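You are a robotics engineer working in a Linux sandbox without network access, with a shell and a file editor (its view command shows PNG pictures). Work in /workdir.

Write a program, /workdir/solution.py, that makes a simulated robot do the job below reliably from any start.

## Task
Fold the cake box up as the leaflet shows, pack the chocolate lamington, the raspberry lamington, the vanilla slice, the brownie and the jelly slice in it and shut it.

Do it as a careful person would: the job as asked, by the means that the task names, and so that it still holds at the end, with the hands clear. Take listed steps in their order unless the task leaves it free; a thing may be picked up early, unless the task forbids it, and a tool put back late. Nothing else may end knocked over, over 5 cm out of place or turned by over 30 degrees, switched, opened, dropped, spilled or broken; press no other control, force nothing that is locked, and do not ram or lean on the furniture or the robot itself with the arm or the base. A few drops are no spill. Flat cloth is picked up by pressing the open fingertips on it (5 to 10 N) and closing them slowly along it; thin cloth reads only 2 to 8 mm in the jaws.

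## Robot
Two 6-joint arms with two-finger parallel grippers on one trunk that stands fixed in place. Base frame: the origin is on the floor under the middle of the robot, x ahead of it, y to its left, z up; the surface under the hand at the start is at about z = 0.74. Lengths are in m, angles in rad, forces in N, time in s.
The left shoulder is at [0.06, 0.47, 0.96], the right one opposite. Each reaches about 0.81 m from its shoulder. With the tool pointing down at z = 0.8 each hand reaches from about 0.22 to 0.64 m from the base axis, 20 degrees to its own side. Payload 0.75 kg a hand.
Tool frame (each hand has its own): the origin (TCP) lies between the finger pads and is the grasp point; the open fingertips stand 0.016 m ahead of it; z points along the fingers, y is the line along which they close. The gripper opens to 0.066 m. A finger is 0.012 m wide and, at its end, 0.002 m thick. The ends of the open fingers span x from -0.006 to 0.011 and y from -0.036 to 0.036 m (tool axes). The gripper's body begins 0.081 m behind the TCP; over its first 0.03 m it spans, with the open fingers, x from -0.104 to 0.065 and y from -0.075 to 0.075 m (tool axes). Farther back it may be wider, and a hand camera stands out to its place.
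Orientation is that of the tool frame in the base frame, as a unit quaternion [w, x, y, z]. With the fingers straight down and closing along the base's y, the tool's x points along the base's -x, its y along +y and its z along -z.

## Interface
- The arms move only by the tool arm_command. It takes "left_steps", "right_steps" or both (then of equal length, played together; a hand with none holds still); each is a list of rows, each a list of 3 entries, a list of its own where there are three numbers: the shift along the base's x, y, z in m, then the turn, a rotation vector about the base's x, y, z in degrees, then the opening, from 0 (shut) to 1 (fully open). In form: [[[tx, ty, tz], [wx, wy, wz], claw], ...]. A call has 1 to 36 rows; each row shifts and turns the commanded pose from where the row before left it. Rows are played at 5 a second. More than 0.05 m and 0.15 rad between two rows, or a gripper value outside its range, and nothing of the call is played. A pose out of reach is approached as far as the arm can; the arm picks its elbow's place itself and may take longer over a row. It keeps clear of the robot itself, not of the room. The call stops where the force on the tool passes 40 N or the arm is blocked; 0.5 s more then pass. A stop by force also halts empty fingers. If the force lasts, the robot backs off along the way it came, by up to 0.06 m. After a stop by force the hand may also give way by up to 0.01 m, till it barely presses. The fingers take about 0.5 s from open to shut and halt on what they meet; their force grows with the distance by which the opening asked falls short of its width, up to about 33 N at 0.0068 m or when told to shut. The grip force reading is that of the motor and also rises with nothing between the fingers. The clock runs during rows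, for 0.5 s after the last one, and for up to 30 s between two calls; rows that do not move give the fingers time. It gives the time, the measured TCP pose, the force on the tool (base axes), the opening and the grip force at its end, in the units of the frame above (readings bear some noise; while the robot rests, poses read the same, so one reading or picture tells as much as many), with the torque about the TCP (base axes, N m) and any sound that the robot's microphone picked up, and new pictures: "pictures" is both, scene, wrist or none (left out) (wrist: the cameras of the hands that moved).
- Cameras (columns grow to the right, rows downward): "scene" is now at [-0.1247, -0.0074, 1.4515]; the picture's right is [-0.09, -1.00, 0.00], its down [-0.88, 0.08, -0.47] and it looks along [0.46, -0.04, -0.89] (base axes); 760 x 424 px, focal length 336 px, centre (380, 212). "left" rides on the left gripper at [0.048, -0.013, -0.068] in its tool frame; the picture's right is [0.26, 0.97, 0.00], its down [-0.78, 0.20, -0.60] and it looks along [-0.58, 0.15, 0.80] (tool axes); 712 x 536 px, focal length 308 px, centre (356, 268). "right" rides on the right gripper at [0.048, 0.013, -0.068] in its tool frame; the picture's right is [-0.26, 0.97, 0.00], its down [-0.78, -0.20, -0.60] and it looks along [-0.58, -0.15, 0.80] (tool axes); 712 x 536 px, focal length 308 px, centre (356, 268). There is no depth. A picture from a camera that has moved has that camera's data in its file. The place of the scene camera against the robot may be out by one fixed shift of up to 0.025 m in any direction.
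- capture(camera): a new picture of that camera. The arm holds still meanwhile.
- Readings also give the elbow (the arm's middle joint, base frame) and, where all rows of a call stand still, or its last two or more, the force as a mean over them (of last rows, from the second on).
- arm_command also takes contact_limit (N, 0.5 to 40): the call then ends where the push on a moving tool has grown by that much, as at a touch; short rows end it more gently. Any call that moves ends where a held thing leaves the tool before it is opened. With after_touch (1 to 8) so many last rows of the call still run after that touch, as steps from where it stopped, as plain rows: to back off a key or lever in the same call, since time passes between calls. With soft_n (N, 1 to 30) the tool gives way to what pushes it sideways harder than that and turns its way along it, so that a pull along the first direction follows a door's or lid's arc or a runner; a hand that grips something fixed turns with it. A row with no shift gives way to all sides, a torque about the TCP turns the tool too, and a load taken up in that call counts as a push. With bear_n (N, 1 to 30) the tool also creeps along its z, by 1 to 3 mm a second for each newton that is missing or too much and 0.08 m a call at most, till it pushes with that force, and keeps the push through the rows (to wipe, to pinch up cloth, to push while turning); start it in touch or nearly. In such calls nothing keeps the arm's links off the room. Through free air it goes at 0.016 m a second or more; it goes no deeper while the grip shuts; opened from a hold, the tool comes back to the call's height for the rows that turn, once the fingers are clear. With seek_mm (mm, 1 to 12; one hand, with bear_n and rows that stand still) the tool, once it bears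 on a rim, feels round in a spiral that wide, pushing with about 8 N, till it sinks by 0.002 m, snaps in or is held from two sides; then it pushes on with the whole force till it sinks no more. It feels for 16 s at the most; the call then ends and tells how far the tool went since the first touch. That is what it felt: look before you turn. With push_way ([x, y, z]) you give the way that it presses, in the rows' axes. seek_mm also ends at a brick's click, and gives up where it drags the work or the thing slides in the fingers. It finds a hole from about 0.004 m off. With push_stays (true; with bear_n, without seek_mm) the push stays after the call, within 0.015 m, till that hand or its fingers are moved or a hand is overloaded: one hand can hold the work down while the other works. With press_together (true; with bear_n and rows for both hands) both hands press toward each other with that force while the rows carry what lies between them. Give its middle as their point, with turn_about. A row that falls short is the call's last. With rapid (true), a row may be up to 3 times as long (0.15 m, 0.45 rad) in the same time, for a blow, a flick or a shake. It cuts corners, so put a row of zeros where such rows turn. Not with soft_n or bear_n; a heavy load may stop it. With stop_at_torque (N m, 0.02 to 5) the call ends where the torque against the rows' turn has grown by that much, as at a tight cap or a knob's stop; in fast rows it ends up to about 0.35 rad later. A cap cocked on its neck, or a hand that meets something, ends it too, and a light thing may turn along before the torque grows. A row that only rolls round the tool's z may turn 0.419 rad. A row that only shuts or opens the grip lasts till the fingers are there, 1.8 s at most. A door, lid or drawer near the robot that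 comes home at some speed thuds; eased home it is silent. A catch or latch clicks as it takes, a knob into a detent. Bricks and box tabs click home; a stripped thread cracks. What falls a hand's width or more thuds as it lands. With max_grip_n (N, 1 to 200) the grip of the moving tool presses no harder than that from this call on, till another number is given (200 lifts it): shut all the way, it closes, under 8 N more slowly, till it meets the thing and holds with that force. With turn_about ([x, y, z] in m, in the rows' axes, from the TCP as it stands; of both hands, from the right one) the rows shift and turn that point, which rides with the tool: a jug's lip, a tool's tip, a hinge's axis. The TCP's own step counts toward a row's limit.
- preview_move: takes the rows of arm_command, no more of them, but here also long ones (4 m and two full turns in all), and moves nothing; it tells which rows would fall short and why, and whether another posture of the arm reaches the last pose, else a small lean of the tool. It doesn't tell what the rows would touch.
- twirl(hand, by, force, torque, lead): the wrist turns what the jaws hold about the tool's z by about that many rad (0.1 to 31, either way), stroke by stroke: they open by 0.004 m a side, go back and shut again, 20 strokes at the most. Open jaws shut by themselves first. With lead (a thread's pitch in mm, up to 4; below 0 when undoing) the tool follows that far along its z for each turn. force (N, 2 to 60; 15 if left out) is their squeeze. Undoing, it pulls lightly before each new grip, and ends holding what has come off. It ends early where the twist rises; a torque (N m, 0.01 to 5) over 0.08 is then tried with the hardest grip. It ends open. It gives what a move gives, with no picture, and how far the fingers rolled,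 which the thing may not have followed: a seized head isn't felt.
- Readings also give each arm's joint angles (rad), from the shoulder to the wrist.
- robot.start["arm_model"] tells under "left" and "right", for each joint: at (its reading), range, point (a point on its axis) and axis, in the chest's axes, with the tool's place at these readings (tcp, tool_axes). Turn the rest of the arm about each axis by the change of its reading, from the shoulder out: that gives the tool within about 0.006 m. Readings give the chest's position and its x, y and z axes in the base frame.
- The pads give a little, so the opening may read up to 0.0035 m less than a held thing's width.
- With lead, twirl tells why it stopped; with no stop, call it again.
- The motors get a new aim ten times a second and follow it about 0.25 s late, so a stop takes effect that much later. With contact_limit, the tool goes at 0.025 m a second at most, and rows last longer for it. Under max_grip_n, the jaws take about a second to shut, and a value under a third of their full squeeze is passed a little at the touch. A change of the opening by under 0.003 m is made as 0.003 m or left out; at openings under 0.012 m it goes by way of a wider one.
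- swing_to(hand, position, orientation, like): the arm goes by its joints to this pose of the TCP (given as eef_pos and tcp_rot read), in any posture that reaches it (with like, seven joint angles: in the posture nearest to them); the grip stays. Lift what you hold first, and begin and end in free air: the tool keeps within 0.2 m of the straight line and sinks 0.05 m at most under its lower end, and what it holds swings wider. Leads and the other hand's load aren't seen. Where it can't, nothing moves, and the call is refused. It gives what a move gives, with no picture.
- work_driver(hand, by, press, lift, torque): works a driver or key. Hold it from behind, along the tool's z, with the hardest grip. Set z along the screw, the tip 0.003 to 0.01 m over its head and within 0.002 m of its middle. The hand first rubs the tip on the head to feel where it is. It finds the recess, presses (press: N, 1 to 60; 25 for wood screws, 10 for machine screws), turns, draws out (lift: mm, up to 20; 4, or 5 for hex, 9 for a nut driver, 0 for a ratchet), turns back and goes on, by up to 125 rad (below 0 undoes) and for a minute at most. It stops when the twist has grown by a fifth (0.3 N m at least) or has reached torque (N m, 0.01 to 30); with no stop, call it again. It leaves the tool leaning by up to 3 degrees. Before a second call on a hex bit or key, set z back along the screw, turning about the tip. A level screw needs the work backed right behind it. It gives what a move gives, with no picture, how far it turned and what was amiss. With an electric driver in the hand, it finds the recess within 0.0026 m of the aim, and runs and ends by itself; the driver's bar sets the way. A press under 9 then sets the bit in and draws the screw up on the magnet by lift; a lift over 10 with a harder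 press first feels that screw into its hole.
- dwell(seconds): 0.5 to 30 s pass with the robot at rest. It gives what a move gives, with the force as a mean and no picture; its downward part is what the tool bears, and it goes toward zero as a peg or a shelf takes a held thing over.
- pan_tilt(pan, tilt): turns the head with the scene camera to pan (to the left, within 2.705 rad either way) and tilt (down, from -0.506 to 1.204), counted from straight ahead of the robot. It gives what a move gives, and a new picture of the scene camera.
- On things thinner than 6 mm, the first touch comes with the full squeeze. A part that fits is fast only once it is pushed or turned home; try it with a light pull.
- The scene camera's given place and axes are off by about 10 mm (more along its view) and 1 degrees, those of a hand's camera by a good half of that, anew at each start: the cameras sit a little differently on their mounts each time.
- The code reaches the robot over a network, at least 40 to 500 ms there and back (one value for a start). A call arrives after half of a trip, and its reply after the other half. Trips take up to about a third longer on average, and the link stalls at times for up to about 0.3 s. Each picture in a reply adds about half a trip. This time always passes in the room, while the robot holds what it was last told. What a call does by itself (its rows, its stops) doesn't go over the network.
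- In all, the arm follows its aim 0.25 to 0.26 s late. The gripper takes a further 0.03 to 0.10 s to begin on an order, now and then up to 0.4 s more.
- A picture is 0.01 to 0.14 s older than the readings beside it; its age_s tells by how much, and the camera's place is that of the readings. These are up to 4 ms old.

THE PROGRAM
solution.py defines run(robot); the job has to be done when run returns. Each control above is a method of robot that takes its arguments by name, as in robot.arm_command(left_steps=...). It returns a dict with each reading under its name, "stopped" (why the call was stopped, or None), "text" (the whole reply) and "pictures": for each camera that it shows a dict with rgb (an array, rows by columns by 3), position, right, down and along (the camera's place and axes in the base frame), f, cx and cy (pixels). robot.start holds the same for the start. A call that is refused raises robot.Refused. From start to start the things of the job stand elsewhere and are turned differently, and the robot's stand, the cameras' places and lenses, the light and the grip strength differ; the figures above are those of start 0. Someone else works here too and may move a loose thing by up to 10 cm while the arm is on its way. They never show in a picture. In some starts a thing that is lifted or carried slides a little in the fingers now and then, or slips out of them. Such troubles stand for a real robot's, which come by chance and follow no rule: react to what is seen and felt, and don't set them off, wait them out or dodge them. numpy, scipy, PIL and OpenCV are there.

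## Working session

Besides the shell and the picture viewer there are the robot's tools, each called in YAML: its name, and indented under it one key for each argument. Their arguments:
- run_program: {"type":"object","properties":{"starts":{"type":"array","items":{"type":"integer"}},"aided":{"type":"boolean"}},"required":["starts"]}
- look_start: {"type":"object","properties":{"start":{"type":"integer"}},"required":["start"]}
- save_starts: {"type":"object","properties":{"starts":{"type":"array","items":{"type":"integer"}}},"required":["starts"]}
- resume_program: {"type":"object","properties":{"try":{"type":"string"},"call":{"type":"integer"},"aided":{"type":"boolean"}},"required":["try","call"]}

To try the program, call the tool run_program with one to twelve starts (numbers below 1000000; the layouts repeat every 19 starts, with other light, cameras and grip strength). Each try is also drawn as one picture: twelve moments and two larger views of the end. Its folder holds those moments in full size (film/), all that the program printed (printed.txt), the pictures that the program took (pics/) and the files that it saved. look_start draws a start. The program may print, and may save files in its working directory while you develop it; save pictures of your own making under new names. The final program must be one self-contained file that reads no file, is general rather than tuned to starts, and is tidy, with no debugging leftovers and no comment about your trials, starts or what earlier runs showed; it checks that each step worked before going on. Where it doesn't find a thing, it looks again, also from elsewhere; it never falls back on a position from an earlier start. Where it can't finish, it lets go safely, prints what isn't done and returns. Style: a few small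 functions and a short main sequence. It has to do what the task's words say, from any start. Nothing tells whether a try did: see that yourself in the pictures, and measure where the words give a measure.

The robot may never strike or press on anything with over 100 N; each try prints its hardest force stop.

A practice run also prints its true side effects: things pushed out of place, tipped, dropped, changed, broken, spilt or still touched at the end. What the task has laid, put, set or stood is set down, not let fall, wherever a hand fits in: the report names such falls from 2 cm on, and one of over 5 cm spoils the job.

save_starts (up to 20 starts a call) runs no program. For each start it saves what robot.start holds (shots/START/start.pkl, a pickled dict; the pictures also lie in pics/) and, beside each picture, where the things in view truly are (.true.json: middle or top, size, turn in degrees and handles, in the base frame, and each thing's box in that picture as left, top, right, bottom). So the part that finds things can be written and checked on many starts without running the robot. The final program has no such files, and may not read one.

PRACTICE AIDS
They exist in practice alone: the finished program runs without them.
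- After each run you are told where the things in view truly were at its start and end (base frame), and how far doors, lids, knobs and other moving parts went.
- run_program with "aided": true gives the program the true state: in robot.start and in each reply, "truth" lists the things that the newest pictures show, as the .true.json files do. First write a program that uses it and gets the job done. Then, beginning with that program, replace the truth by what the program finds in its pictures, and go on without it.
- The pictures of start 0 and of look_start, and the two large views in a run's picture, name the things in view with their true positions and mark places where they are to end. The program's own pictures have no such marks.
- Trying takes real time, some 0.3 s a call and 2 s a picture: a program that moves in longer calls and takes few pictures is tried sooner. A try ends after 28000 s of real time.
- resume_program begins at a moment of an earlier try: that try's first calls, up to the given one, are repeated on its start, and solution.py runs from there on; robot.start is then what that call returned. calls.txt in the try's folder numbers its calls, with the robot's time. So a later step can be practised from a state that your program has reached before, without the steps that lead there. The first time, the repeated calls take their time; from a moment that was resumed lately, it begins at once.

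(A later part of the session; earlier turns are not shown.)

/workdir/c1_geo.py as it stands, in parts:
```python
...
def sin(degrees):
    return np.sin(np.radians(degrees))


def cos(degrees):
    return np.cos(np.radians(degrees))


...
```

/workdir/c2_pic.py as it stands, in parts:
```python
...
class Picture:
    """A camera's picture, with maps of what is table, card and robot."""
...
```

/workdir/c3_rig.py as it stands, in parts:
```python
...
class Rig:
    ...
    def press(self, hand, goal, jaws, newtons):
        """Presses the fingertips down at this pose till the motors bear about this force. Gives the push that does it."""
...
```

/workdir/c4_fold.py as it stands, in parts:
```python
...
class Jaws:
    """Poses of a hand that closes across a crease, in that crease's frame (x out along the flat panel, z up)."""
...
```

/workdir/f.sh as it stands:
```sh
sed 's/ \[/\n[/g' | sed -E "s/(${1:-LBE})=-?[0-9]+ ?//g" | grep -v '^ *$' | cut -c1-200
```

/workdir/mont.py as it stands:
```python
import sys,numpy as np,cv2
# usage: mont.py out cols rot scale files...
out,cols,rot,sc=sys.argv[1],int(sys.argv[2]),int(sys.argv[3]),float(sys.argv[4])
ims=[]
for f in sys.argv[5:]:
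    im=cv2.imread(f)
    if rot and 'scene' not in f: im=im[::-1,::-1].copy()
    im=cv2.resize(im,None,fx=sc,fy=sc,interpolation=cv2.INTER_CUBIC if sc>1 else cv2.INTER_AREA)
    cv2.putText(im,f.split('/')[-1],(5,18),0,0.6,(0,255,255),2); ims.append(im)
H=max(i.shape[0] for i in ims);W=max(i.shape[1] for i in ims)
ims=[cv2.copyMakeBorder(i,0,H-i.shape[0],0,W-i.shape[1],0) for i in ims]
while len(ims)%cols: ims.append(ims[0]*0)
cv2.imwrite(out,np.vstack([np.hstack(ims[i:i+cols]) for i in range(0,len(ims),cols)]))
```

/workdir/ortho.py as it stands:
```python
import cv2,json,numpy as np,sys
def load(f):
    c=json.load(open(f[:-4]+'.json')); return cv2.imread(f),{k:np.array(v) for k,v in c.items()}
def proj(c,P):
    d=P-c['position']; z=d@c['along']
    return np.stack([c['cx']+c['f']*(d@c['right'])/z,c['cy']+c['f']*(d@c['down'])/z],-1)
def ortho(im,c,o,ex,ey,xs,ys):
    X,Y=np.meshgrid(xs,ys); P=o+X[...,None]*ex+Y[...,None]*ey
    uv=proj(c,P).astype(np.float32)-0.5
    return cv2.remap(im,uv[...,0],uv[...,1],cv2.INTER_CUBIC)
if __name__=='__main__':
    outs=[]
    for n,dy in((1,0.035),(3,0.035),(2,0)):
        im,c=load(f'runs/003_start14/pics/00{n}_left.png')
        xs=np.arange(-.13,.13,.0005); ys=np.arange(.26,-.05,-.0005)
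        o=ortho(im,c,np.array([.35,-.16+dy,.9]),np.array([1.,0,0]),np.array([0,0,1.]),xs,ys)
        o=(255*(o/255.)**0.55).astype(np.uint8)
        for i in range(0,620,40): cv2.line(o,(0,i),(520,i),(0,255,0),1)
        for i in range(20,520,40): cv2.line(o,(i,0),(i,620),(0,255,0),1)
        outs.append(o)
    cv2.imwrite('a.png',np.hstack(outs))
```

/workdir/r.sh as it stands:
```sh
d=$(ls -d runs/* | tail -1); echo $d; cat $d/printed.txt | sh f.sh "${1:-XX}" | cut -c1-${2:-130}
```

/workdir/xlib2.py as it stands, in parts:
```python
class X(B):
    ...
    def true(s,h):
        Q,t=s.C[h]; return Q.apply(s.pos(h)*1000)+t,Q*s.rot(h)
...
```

resume_program:
  try: "049_start10"
  call: 320
  aided: true

```text
start 10: the program ran to its end; ended at 993 s after 64 calls; force stops 0; side effects: none; picture: runs/050_start10/film.png
truly, at the start (base frame, m): cake box middle [0.409, 0.338, 0.741], turned 4.0 degrees; chocolate lamington middle [0.464, -0.157, 0.764], turned 58.0 degrees; cake box inside top [0.409, 0.34, 0.743], turned 4.0 degrees; raspberry lamington middle [0.505, -0.091, 0.764], turned 58.0 degrees; vanilla slice middle [0.392, -0.112, 0.763], turned 58.0 degrees; brownie middle [0.432, -0.047, 0.762], turned 58.0 degrees; jelly slice middle [0.327, -0.046, 0.763], turned 58.0 degrees; cake box front wall middle [0.418, 0.215, 0.741], turned to -0.0 degrees (shut 90.0, open 0.0); cake box wall top middle [0.42, 0.185, 0.741], turned to -0.0 degrees (shut 90.0, open 0.0); cake box left front ear middle [0.3, 0.207, 0.741], turned to -0.0 degrees (shut 90.0, open 0.0); cake box inner wall middle [0.423, 0.156, 0.741], turned to -0.0 degrees (shut 90.0, open 0.0); cake box left side middle [0.291, 0.329, 0.741], turned to 0.0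 degrees (shut 90.0, open 0.0); cake box right front ear middle [0.536, 0.225, 0.741], turned to -0.0 degrees (shut 90.0, open 0.0); cake box right side middle [0.526, 0.347, 0.741], turned to 0.0 degrees (shut 90.0, open 0.0); cake board middle [0.412, -0.08, 0.745], turned 58.0 degrees; cake box back wall middle [0.399, 0.461, 0.741], turned to -0.0 degrees (shut 90.0, open 0.0)
truly, at the end (base frame, m): cake box middle [0.41, 0.317, 0.741], turned -8.0 degrees; chocolate lamington middle [0.464, -0.157, 0.764], turned 58.0 degrees; cake box inside top [0.411, 0.318, 0.743], turned -8.0 degrees; raspberry lamington middle [0.505, -0.091, 0.764], turned 58.0 degrees; vanilla slice middle [0.392, -0.112, 0.763], turned 58.0 degrees; brownie middle [0.432, -0.047, 0.762], turned 58.0 degrees; jelly slice middle [0.327, -0.046, 0.763], turned 58.0 degrees; cake box left lid wing middle [0.359, 0.551, 0.818], turned to 100.2 degrees (shut 90.0, open 0.0); cake box lid flap middle [0.452, 0.617, 0.852], turned to 98.2 degrees (shut 90.0, open 0.0); cake box lid middle [0.442, 0.544, 0.798], turned to -1.0 degrees (shut 90.0, open 0.0); cake box right lid wing middle [0.527, 0.528, 0.819], turned to 90.7 degrees (shut 90.0, open 0.0); cake box left back ear middle [0.362, 0.42, 0.768], turned to 85.1 degrees (shut 90.0, open 0.0); cake box back wall middle [0.427, 0.436, 0.752], turned to 23.6 degrees (shut 90.0, open 0.0); cake box right back ear middle [0.486, 0.404, 0.768], turned to 82.8 degrees (shut 90.0, open 0.0); cake box left side middle [0.32, 0.329, 0.768], turned to 90.5 degrees (shut 90.0, open 0.0); cake box right side middle [0.501, 0.304, 0.768], turned to 89.1 degrees (shut 90.0, open 0.0)
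truly, parts that move: cake box front wall turns from 90 (shut) to 0 (open) degrees: -0 at the start, -0 to 89.6 on the way, 89.6 at the end; cake box wall top turns from 90 (shut) to 0 (open) degrees: -0 at the start, -0 to 78.4 on the way, 78.4 at the end; cake box left front ear turns from 90 (shut) to 0 (open) degrees: -0 at the start, -0 to -0 on the way, -0 at the end; cake box inner wall turns from 90 (shut) to 0 (open) degrees: -0 at the start, -0 to 100.6 on the way, 100.6 at the end; cake box left side turns from 90 (shut) to 0 (open) degrees: 0 at the start, 0 to 91.4 on the way, 90.5 at the end; cake box right front ear turns from 90 (shut) to 0 (open) degrees: -0 at the start, -0 to -0 on the way, -0 at the end; cake box right side turns from 90 (shut) to 0 (open) degrees: 0 at the start, 0 to 89.2 on the way, 89.1 at the end; cake box back wall turns from 90 (shut) to 0 (open) degrees: -0 at the start, -0 to 30.4 on the way, 23.6 at the end
 RS=89 LS=91 RFE=90 LFE=90 RBE=83 LBE=86 FW=90 WT=78 IW=101 BW=20 LID=-2 FL=104 RW=91) [343](-1,303,113 w2 g17 F4,0,-2 b-5,-0,0 y0 RS=89 LS=91 RFE=90 LFE=90 RBE=83 LBE=87 FW=90 WT=78 IW=101 BW=28 FL=98 RW=91)=> RS=89 LS=91 RFE=90 LFE=90 RBE=83 LBE=87 FW=90 WT=78 IW=101 BW=27 FL=98 RW=91
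shove  [354](125,-26,32 w2 g33 F-6,3,2 b33,-5,0 y-11 RS=89 LS=91 RFE=90 LFE=90 RBE=83 LBE=87 FW=90 WT=78 IW=101 BW=26 FL=98 RW=91)[-1.8 -2.2 -0.  -0.   0.   0.5] RS=89 LS=91 RFE=90 LFE=90 RBE=83 LBE=87 FW=90 WT=78 IW=101 BW=26 FL=98 RW=91
17.146829339336705 1 20
curl  [363](-91,242,55 w66 g0 F-1,-1,-2 b-2,3,-1 y0 RS=89 LS=91 RFE=90 LFE=90 RBE=83 LBE=87 FW=90 WT=78 IW=101 BW=26 FL=98 RW=91) [364](-87,252,23 w66 g0 F-1,-2,3 b-2,4,12 y0 RS=89 LS=91 RFE=90 LFE=90 RBE=83 LBE=86 FW=90 WT=78 IW=101 BW=22 LID=-2 FL=98 RW=91) [365](-88,254,18 w54 g0 F-6,-8,23 b-2,4,15 y0 RS=89 LS=91 RFE=90 LFE=90 RBE=83 LBE=86 FW=90 WT=78 IW=101 BW=21 LID=-2 FL=98 RW=91) [366](-89,255,14 w45 g0 F-5,-5,21 b4,5,36 y0 RS=89 LS=91 RFE=90 LFE=90 RBE=83 LBE=86 FW=90 WT=78 IW=101 BW=19 LID=-2 FL=98 RW=91 LW=3) [367](-91,255,10 w38 g1 F-3,-4,19 b5,6,35 y0 RS=89 LS=91 RFE=90 LFE=90 RBE=83 LBE=86 FW=90 WT=78 IW=101 BW=19 LID=-2 FL=98 RW=91 LW=20) [368](-92,254,6 w33 g3 F-4,-7,16 b4,5,30 y0 RS=89 LS=91 RFE=90 LFE=90 RBE=83 LBE=86 FW=90 WT=78 IW=101 BW=19 LID=-2 FL=98 RW=91 LW=38) [369](-8,-2,11 w2 g33 F6,4,3 b2,9,30 y-1 RS=89 LS=91 RFE=90 LFE=90 RBE=83 LBE=86 FW=90 WT=78 IW=101 BW=18 FL=98 RW=91 LW=125) [371](8,0,13 w2 g33 F-3,-3,-4 b-10,6,27 y-1 RS=89 LS=91 RFE=90 LFE=90 RBE=83 LBE=86 FW=90 WT=78 IW=101 BW=18 LID=-4 FL=98 RW=91 LW=65) [372](-85,259,9 w61 g0 F-6,-3,8 b-9,5,27 y-1 RS=89 LS=91 RFE=90 LFE=90 RBE=83 LBE=85 FW=90 WT=78 IW=101 BW=17 FL=98 RW=91 LW=65) [374](-85,261,8 w60 g0 F-1,-1,27 b-9,5,27 y-1 RS=89 LS=91 RFE=90 LFE=90 RBE=83 LBE=85 FW=90 WT=78 IW=101 BW=17 FL=98 RW=91 LW=65)11.8  [375](-63,260,9 w18 g0 F-5,-3,22 b-9,5,27 y-1 RS=89 LS=91 RFE=90 LFE=90 RBE=83 LBE=85 FW=90 WT=78 IW=101 BW=17 FL=98 RW=91 LW=154) [376](-57,262,7 w37 g4 F-5,-1,23 b-9,5,27 y-1 RS=89 LS=91 RFE=90 LFE=90 RBE=83 LBE=85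 FW=90 WT=78 IW=101 BW=17 FL=98 RW=91 LW=172) [378](-74,261,12 w52 g1 F7,4,3 b-13,3,27 y-1 RS=89 LS=91 RFE=90 LFE=90 RBE=83 LBE=85 FW=90 WT=78 IW=101 BW=16 FL=98 RW=91 LW=104) [380](-87,237,82 w2 g17 F5,1,-3 b-7,-2,0 y-1 RS=89 LS=90 RFE=90 LFE=90 RBE=83 LBE=86 FW=90 WT=78 IW=101 BW=27 FL=98 RW=91 LW=100)=> RS=89 LS=90 RFE=90 LFE=90 RBE=83 LBE=85 FW=90 WT=78 IW=101 BW=24 FL=98 RW=91 LW=100
real 154 calls 384
```

```bash
cd /workdir; sh r.sh 'RS|LS|RFE|LFE|FW|WT|IW|RBE|LBE'; cat maps.py; python3 maps.py
```

```text
runs/050_start10
01:25:26
20.522755182340113 1 20
curl 
[326](-1,315,89 w66 g0 F-4,-1,2 b2,-1,-1 y1 BW=26 RW=91)
[327](-1,328,27 w66 g0 F-4,-3,1 b1,1,17 y1 BW=22 LID=-2 RW=91)
[328](-0,335,19 w56 g0 F-6,-4,17 b1,2,19 y1 BW=21 LID=-2 RW=91)
[329](-0,336,15 w45 g0 F4,1,7 b1,1,22 y1 BW=21 LID=-2 FL=4 RW=91)
[330](-0,337,10 w38 g0 F2,0,8 b1,0,28 y1 BW=20 FL=20 RW=91)
[331](-0,338,6 w32 g1 F1,1,7 b2,0,31 y1 BW=20 FL=36 RW=91)
[332](-9,1,13 w2 g33 F1,0,3 b-5,1,30 y0 BW=20 FL=126 RW=91)
[334](8,2,14 w2 g33 F-3,5,2 b-6,10,29 y0 BW=21 LID=-2 FL=66 RW=91)
[335](-1,330,10 w63 g0 F4,1,2 b-6,11,33 y0 BW=20 FL=66 RW=91)
[337](-1,330,8 w62 g0 F-6,2,27 b-6,11,33 y0 BW=20 FL=66 RW=91)12.840000000000002 
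[338](-2,306,9 w16 g3 F-8,4,18 b-6,11,33 y0 BW=20 FL=162 RW=91)
[339](-0,307,7 w37 g3 F-7,6,21 b-6,11,33 y0 BW=20 FL=172 RW=91)
[341](2,326,15 w53 g0 F-3,-1,-0 b-5,10,30 y0 BW=20 LID=-2 FL=104 RW=91)
[343](-1,303,113 w2 g17 F4,0,-2 b-5,-0,0 y0 BW=28 FL=98 RW=91)=> BW=27 FL=98 RW=91
shove 
[354](125,-26,32 w2 g33 F-6,3,2 b33,-5,0 y-11 BW=26 FL=98 RW=91)[-1.8 -2.2 -0.  -0.   0.   0.5] BW=26 FL=98 RW=91
17.146829339336705 1 20
curl 
[363](-91,242,55 w66 g0 F-1,-1,-2 b-2,3,-1 y0 BW=26 FL=98 RW=91)
[364](-87,252,23 w66 g0 F-1,-2,3 b-2,4,12 y0 BW=22 LID=-2 FL=98 RW=91)
[365](-88,254,18 w54 g0 F-6,-8,23 b-2,4,15 y0 BW=21 LID=-2 FL=98 RW=91)
[366](-89,255,14 w45 g0 F-5,-5,21 b4,5,36 y0 BW=19 LID=-2 FL=98 RW=91 LW=3)
[367](-91,255,10 w38 g1 F-3,-4,19 b5,6,35 y0 BW=19 LID=-2 FL=98 RW=91 LW=20)
[368](-92,254,6 w33 g3 F-4,-7,16 b4,5,30 y0 BW=19 LID=-2 FL=98 RW=91 LW=38)
[369](-8,-2,11 w2 g33 F6,4,3 b2,9,30 y-1 BW=18 FL=98 RW=91 LW=125)
[371](8,0,13 w2 g33 F-3,-3,-4 b-10,6,27 y-1 BW=18 LID=-4 FL=98 RW=91 LW=65)
[372](-85,259,9 w61 g0 F-6,-3,8 b-9,5,27 y-1 BW=17 FL=98 RW=91 LW=65)
[374](-85,261,8 w60 g0 F-1,-1,27 b-9,5,27 y-1 BW=17 FL=98 RW=91 LW=65)11.8 
[375](-63,260,9 w18 g0 F-5,-3,22 b-9,5,27 y-1 BW=17 FL=98 RW=91 LW=154)
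[376](-57,262,7 w37 g4 F-5,-1,23 b-9,5,27 y-1 BW=17 FL=98 RW=91 LW=172)
[378](-74,261,12 w52 g1 F7,4,3 b-13,3,27 y-1 BW=16 FL=98 RW=91 LW=104)
[380](-87,237,82 w2 g17 F5,1,-3 b-7,-2,0 y-1 BW=27 FL=98 RW=91 LW=100)=> BW=24 FL=98 RW=91 LW=100
real 154 calls 384
import cv2,json,numpy as np
from ortho import *
outs=[]
for n in range(19):
    im,c=load(f'shots/{n}/pics/000_scene.png')
    s=0.003
    ys=np.arange(.8,-.45,-s); xs=np.arange(.85,.13,-s)
    o=ortho(im,c,np.array([0,0,.74]),np.array([0,1.,0]),np.array([1.,0,0]),ys,xs)
    px=lambda x,y:(int((.8-y)/s),int((.85-x)/s))
    for r,col in((.6,(0,255,0)),(.74,(0,255,255))):
        cv2.circle(o,px(.06,-.47),int(r/s),col,1)
    cv2.circle(o,px(.06,.47),int(.6/s),(255,128,0),1)
    cv2.putText(o,str(n),(5,20),0,.7,(0,0,255),2)
    outs.append(o)
outs.append(o*0)
cv2.imwrite('a.png',np.vstack([np.hstack(outs[i:i+4]) for i in range(0,20,4)]))
```

View /workdir/a.png

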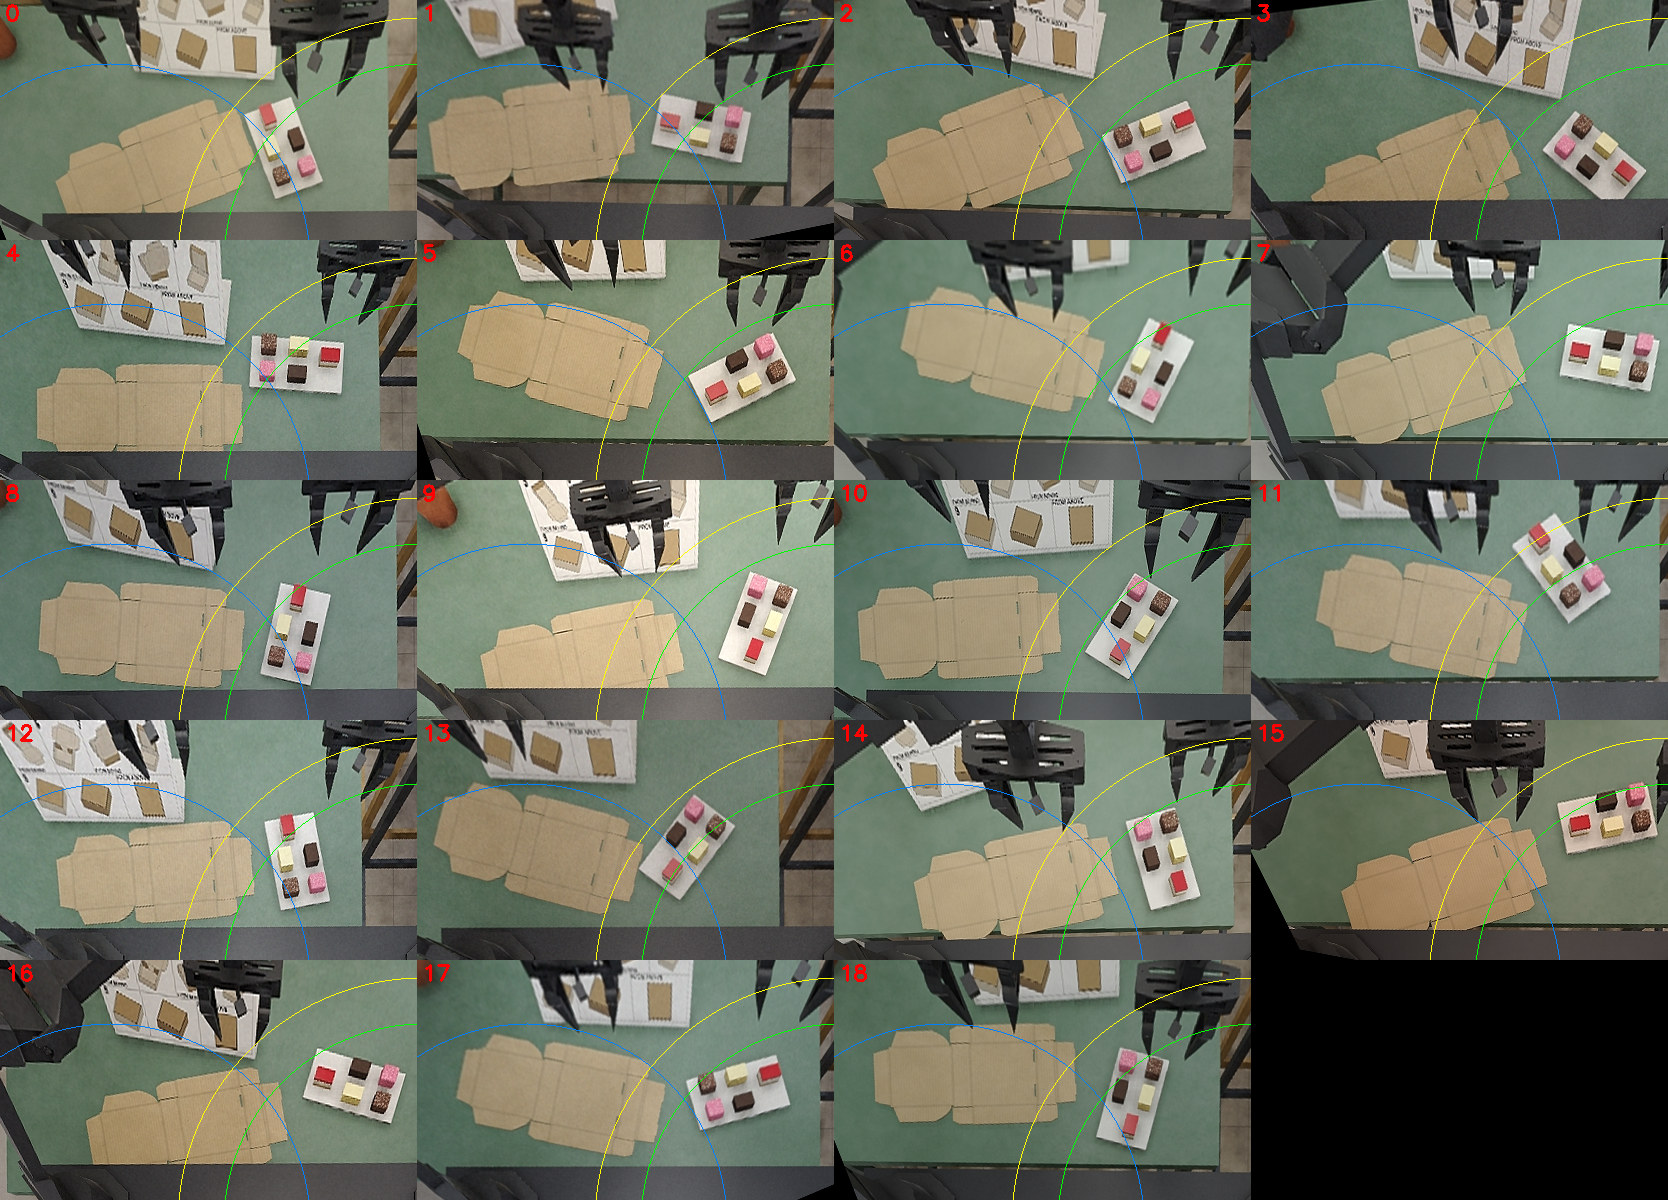

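```bash
cd /workdir
python3 - <<'E'
import json,cv2,numpy as np
T=json.load(open('shots/10/pics/000_scene.true.json'))
T=T if isinstance(T,list) else T.get('things',T)
print([t for t in T if 'box' not in t['name']][:7])
names=['chocolate lamington','raspberry lamington','vanilla slice','brownie','jelly slice']
for n in range(19):
    T=json.load(open(f'shots/{n}/pics/000_scene.true.json')); T=T if isinstance(T,list) else T.get('things',T); T={t['name']:t for t in T}
    b=T['cake board']; a=np.radians(b['yaw']); R=np.array([[np.cos(a),np.sin(a)],[-np.sin(a),np.cos(a)]])
    print(n,np.round(1000*np.array(b['centre'][:2])),b['yaw'],[(*np.round(R@(1000*(np.array(T[c]['centre'][:2])-b['centre'][:2]))).astype(int).tolist(),round(T[c]['yaw']-b['yaw'])) for c in names if c in T], set(tuple(T[c]['size']) for c in names if c in T) if n<3 else '')
E
python3 mont.py a.png 4 0 .55 $(for n in 0 1 2 3 4 5 6 7 8 9 11 15; do echo shots/$n/pics/000_right.png; done)
```

```text
[{'name': 'chocolate lamington', 'centre': [0.464, -0.157, 0.764], 'size': [0.044, 0.044, 0.028], 'yaw': 58.0, 'tilt': 0, 'foot_top_z': [0.75, 0.778], 'box': [549, 184, 579, 210]}, {'name': 'raspberry lamington', 'centre': [0.505, -0.091, 0.764], 'size': [0.044, 0.044, 0.028], 'yaw': 58.0, 'tilt': 0, 'foot_top_z': [0.75, 0.778], 'box': [525, 162, 553, 186]}, {'name': 'vanilla slice', 'centre': [0.392, -0.112, 0.763], 'size': [0.036, 0.054, 0.027], 'yaw': 58.0, 'tilt': 0, 'foot_top_z': [0.75, 0.777], 'box': [521, 200, 554, 229]}, {'name': 'brownie', 'centre': [0.432, -0.047, 0.762], 'size': [0.036, 0.054, 0.024], 'yaw': 58.0, 'tilt': 0, 'foot_top_z': [0.75, 0.774], 'box': [498, 178, 528, 203]}, {'name': 'jelly slice', 'centre': [0.327, -0.046, 0.763], 'size': [0.036, 0.054, 0.026], 'yaw': 58.0, 'tilt': 0, 'foot_top_z':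 [0.75, 0.776], 'box': [484, 212, 517, 241]}, {'name': 'cake board', 'centre': [0.412, -0.08, 0.745], 'size': [0.15, 0.27, 0.01], 'yaw': 58.0, 'tilt': 0, 'foot_top_z': [0.74, 0.75], 'box': [456, 160, 587, 261]}]Traceback (most recent call last):
  File "<stdin>", line 8, in <module>
KeyError: 'cake board'
```

View /workdir/a.png

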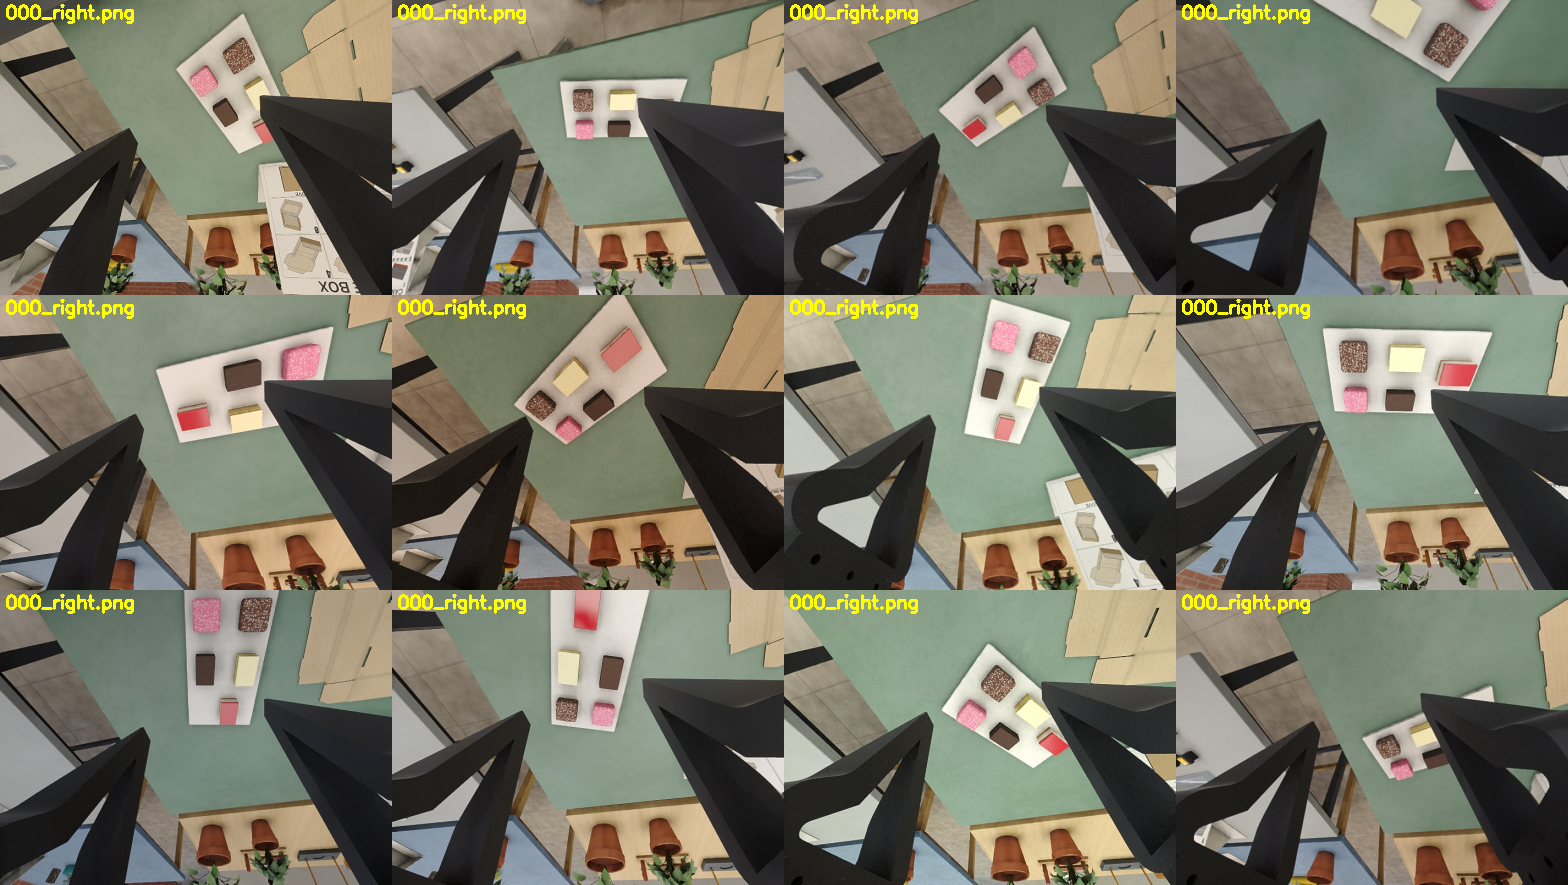

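```bash
cd /workdir && python3 - <<'E'
import json,cv2,numpy as np
names=['chocolate lamington','raspberry lamington','vanilla slice','brownie','jelly slice']
rows=[]
for n in range(19):
    TT={}
    for cam in ('scene','right'):
        T=json.load(open(f'shots/{n}/pics/000_{cam}.true.json')); T=T if isinstance(T,list) else T.get('things',T); TT[cam]={t['name']:t for t in T}
    T={**TT['scene'],**TT['right']}
    c=T[names[0]]; a=np.radians(c['yaw']); R=np.array([[np.cos(a),np.sin(a)],[-np.sin(a),np.cos(a)]])
    print(n,c['yaw'],[(*np.round(R@(1000*(np.array(T[k]['centre'][:2])-c['centre'][:2]))).astype(int).tolist(),round(T[k]['yaw']-c['yaw'])) for k in names[1:] if k in T], [T[k]['size'][2] for k in names if k in T][:5] if n<3 else '')
    col=[]
    for cam in ('scene','right'):
      im=cv2.imread(f'shots/{n}/pics/000_{cam}.png'); im=cv2.copyMakeBorder(im,100,100,100,100,0)
      for k in names:
        if k in TT[cam]:
            l,t,r,b=TT[cam][k]['box']; x,y=(l+r)//2+100,(t+b)//2+100; h=int(max(r-l,b-t)*.62); h=min(h,90)
            col.append(cv2.resize(im[y-h:y+h,x-h:x+h],(80,80),interpolation=cv2.INTER_CUBIC))
        else: col.append(np.zeros((80,80,3),np.uint8))
    rows.append(np.vstack(col))
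cv2.imwrite('a.png',np.hstack(rows))
E
```

```text
0 -70.0 [(77, 1, 0), (-1, 85, 0), (76, 86, 0), (21, 175, 0)] [0.028, 0.028, 0.027, 0.024, 0.026]
1 -11.0 [(76, 1, 0), (-1, 85, 0), (76, 85, 0), (21, 175, 0)] [0.028, 0.028, 0.027, 0.024, 0.026]
2 -156.0 [(77, 1, 0), (0, 85, 0), (76, 85, 0), (22, 175, 0)] [0.028, 0.028, 0.027, 0.024, 0.026]
3 139.0 [(77, 1, 0), (0, 84, 0), (77, 85, 0), (21, 175, 0)] Traceback (most recent call last):
  File "<stdin>", line 16, in <module>
KeyError: 'box'
```

View /workdir/a.png

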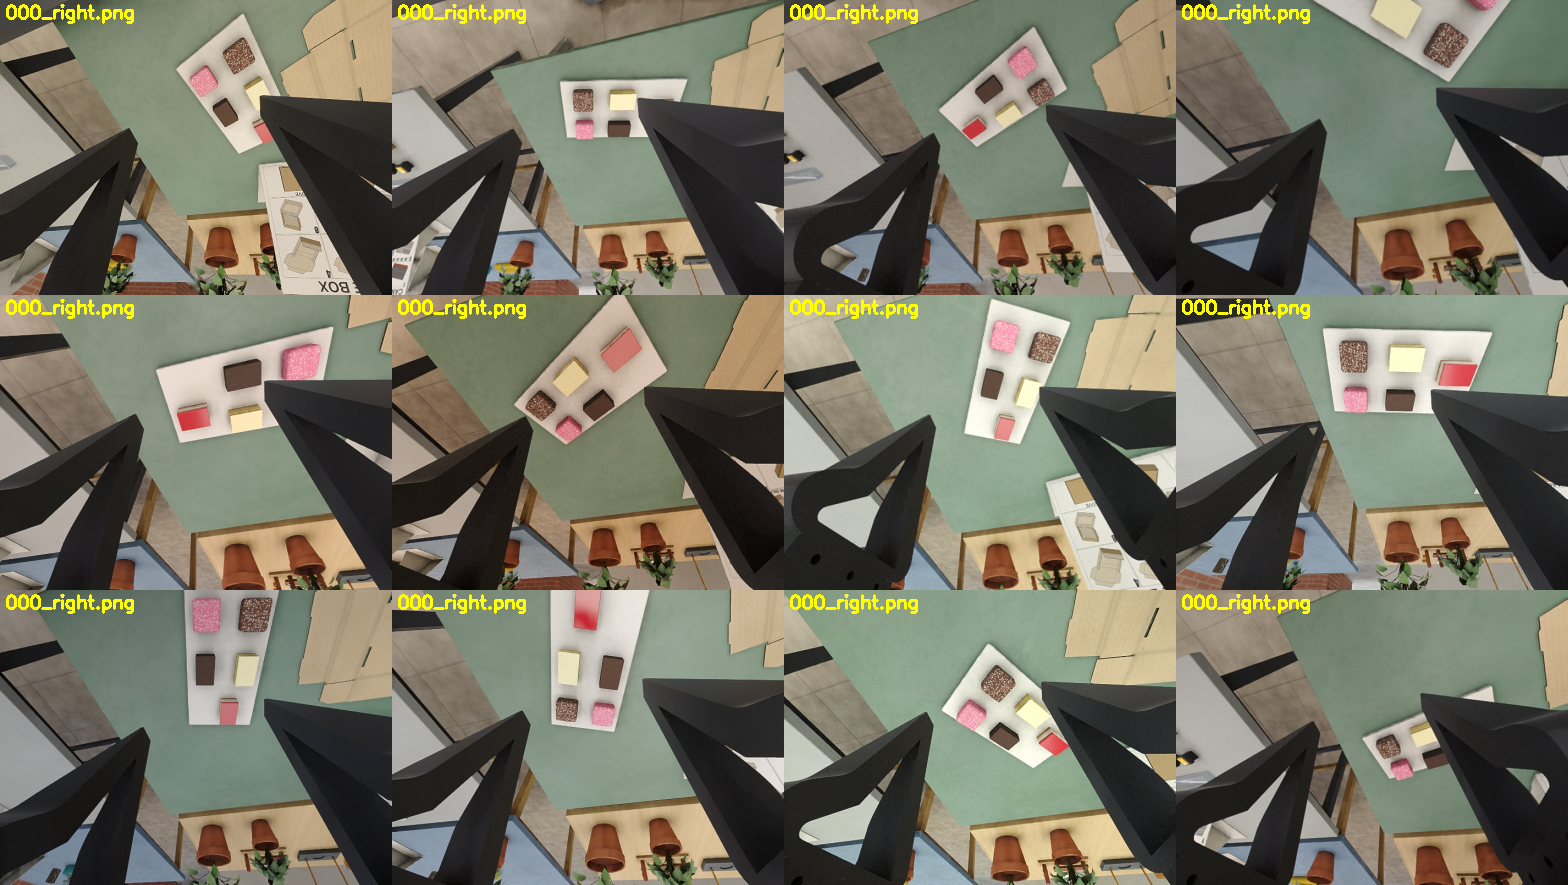

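```bash
cd /workdir && python3 - <<'E'
import json,cv2,numpy as np
names=['chocolate lamington','raspberry lamington','vanilla slice','brownie','jelly slice']
rows=[]
for n in range(19):
    TT={}
    for cam in ('scene','right'):
        T=json.load(open(f'shots/{n}/pics/000_{cam}.true.json')); T=T if isinstance(T,list) else T.get('things',T); TT[cam]={t['name']:t for t in T}
    col=[]
    for cam in ('scene','right'):
      im=cv2.imread(f'shots/{n}/pics/000_{cam}.png'); im=cv2.copyMakeBorder(im,200,200,200,200,0)
      for k in names:
        if 'box' in TT[cam].get(k,{}):
            l,t,r,b=TT[cam][k]['box']; x,y=(l+r)//2+200,(t+b)//2+200; h=int(max(r-l,b-t)*.62); h=min(h,90)
            col.append(cv2.resize(im[y-h:y+h,x-h:x+h],(80,80),interpolation=cv2.INTER_CUBIC))
        else: col.append(np.zeros((80,80,3),np.uint8))
    rows.append(np.vstack(col))
cv2.imwrite('a.png',np.hstack(rows))
E
```

```text
(no output)
```

View /workdir/a.png

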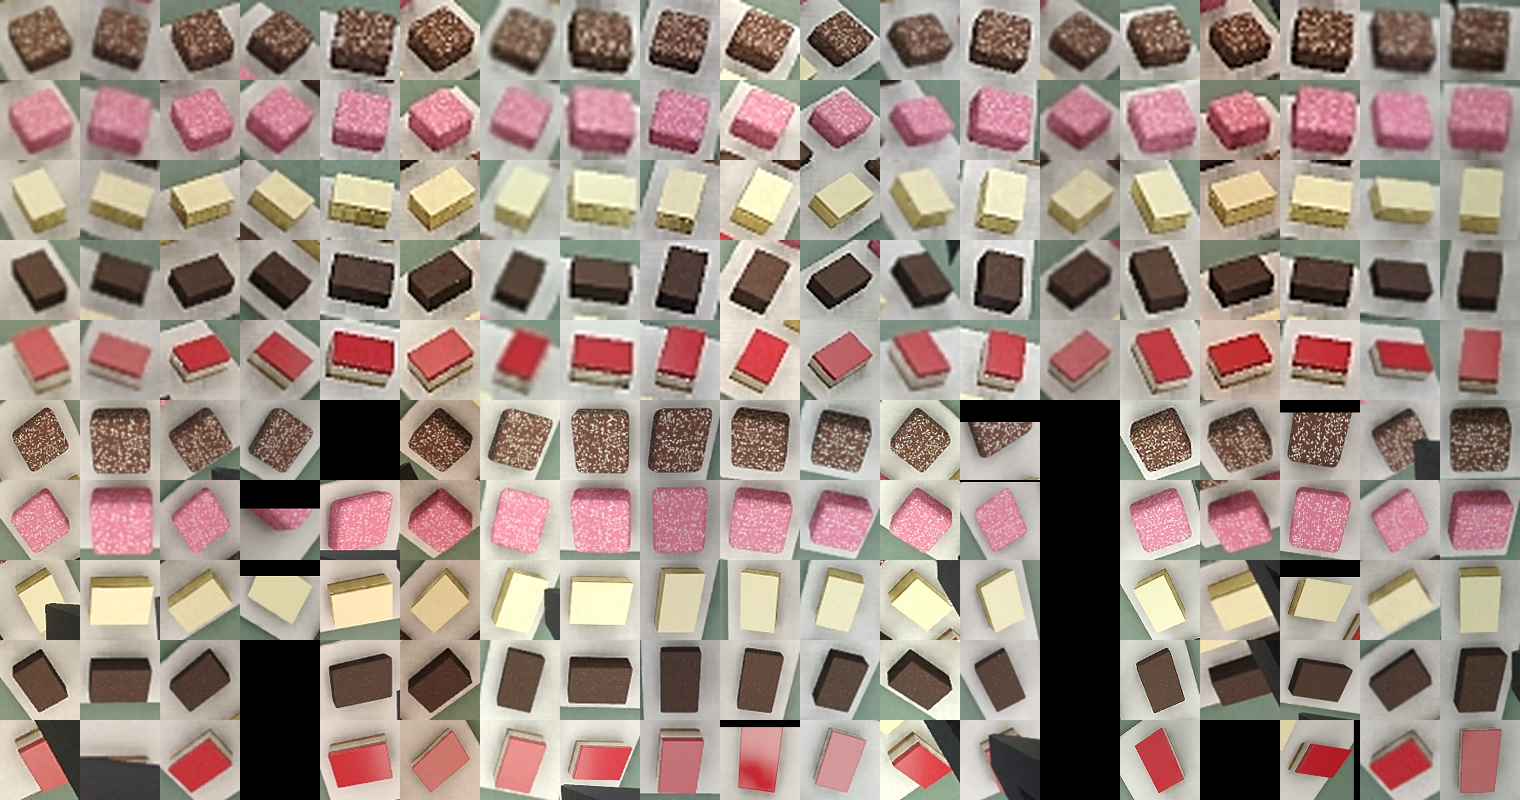

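```bash
cd /workdir && cat > v0.py <<'E'
import glob,pickle,json,sys
exec(''.join(open(f).read() for f in sorted(glob.glob('/workdir/c[0-9]_*.py'))))
np.set_printoptions(precision=2, suppress=True, linewidth=200)
def shot(n,cam):
    S=pickle.load(open(f'shots/{n}/start.pkl','rb')); T=json.load(open(f'shots/{n}/pics/000_{cam}.true.json')); T=T if isinstance(T,list) else T.get('things',T)
    p=Picture(S['pictures'][cam]); p.name=cam
    return S,p,{t['name']:t for t in T}
E
cat > v1.py <<'E'
exec(open('v0.py').read())
names=['chocolate lamington','raspberry lamington','vanilla slice','brownie','jelly slice']
for cam in ('scene','right'):
  st={k:[] for k in names+['board','card','table','finger']}
  for n in range(19):
    S,p,T=shot(n,cam)
    table=(p.red<-.06)&(p.warm>0)&(p.grey>50)
    F=np.stack([p.red,p.warm,np.log(p.grey)],-1); ref=np.median(F[table],0); st['table'].append(np.r_[ref,0])
    g=np.log(p.grey); rough=cv2.blur(abs(g-cv2.blur(g,(5,5))),(5,5))
    F=np.dstack([F-ref,rough])
    for k in names:
        if 'box' in T.get(k,{}):
            l,t,r,b=T[k]['box']; x,y=(l+r)//2,(t+b)//2-(2 if cam=='scene' else 0); h=int(max(r-l,b-t)*.1)
            P=F[y-h:y+h+1,x-h:x+h+1].reshape(-1,4)
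            if len(P) and not (p.dark[y,x] and abs(p.red[y,x])<.15): st[k].append(np.median(P,0))
    if all('box' in T.get(k,{}) for k in names[:4]):
        c=np.mean([np.reshape(T[k]['box'],(2,2)).mean(0) for k in names[:4]],0).astype(int); st['board'].append(F[c[1],c[0]])
    st['card'].append(np.median(F[(p.card>.9)&(p.warm>.25)],0))
    if cam=='right': st['finger'].append(np.median(F[p.dark],0))
  for k,v in st.items():
    if v: print(cam,k[:9].ljust(9),len(v),np.median(v,0),np.min(v,0),np.max(v,0))
E
python3 v1.py
```

```text
scene chocolate 19 [ 0.42  0.05 -0.12  0.07] [ 0.36  0.   -0.26  0.04] [0.52 0.07 0.01 0.1 ]
scene raspberry 19 [ 0.58 -0.26  0.43  0.02] [ 0.47 -0.32  0.33  0.01] [ 0.64 -0.22  0.54  0.03]
scene vanilla s 19 [0.2  0.05 0.61 0.01] [0.12 0.01 0.49 0.  ] [0.24 0.08 0.74 0.04]
scene brownie   19 [ 0.43  0.03 -0.51  0.02] [ 0.4  -0.03 -0.64  0.01] [ 0.5   0.07 -0.39  0.06]
scene jelly sli 19 [ 1.19 -0.23 -0.01  0.01] [ 0.74 -0.29 -0.2   0.  ] [ 1.55 -0.14  0.25  0.03]
scene board     19 [ 0.18 -0.11  0.52  0.01] [ 0.15 -0.16  0.42  0.  ] [ 0.23 -0.08  0.58  0.02]
scene card      19 [0.33 0.16 0.09 0.02] [ 0.26  0.07 -0.33  0.01] [0.59 0.29 0.32 0.05]
scene table     19 [-0.16  0.14  4.74  0.  ] [-0.23  0.09  4.56  0.  ] [-0.11  0.24  4.98  0.  ]
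right chocolate 17 [ 0.38  0.02 -0.19  0.11] [ 0.33 -0.01 -0.37  0.08] [ 0.44  0.1  -0.05  0.18]
right raspberry 18 [ 0.56 -0.25  0.28  0.02] [ 0.48 -0.31  0.02  0.02] [ 0.75 -0.21  0.41  0.03]
right vanilla s 18 [0.18 0.06 0.51 0.  ] [0.13 0.03 0.42 0.  ] [0.21 0.09 0.57 0.  ]
right brownie   17 [ 0.41  0.04 -0.62  0.01] [ 0.38  0.02 -0.68  0.01] [ 0.47  0.09 -0.55  0.02]
right jelly sli 15 [ 0.73 -0.16 -0.08  0.  ] [ 0.25 -0.37 -0.58  0.  ] [ 1.87 -0.04  0.28  0.06]
right board     16 [ 0.16 -0.08  0.42  0.  ] [ 0.13 -0.14  0.35  0.  ] [ 0.2  -0.07  0.51  0.01]
right card      19 [ 0.34  0.24 -0.1   0.02] [ 0.23  0.07 -0.46  0.01] [0.77 0.34 0.26 0.03]
right table     19 [-0.13  0.14  4.89  0.  ] [-0.21  0.09  4.52  0.  ] [-0.07  0.26  5.04  0.  ]
right finger    19 [ 0.15 -0.13 -1.37  0.02] [ 0.11 -0.23 -1.48  0.01] [ 0.23 -0.08 -1.18  0.03]
```

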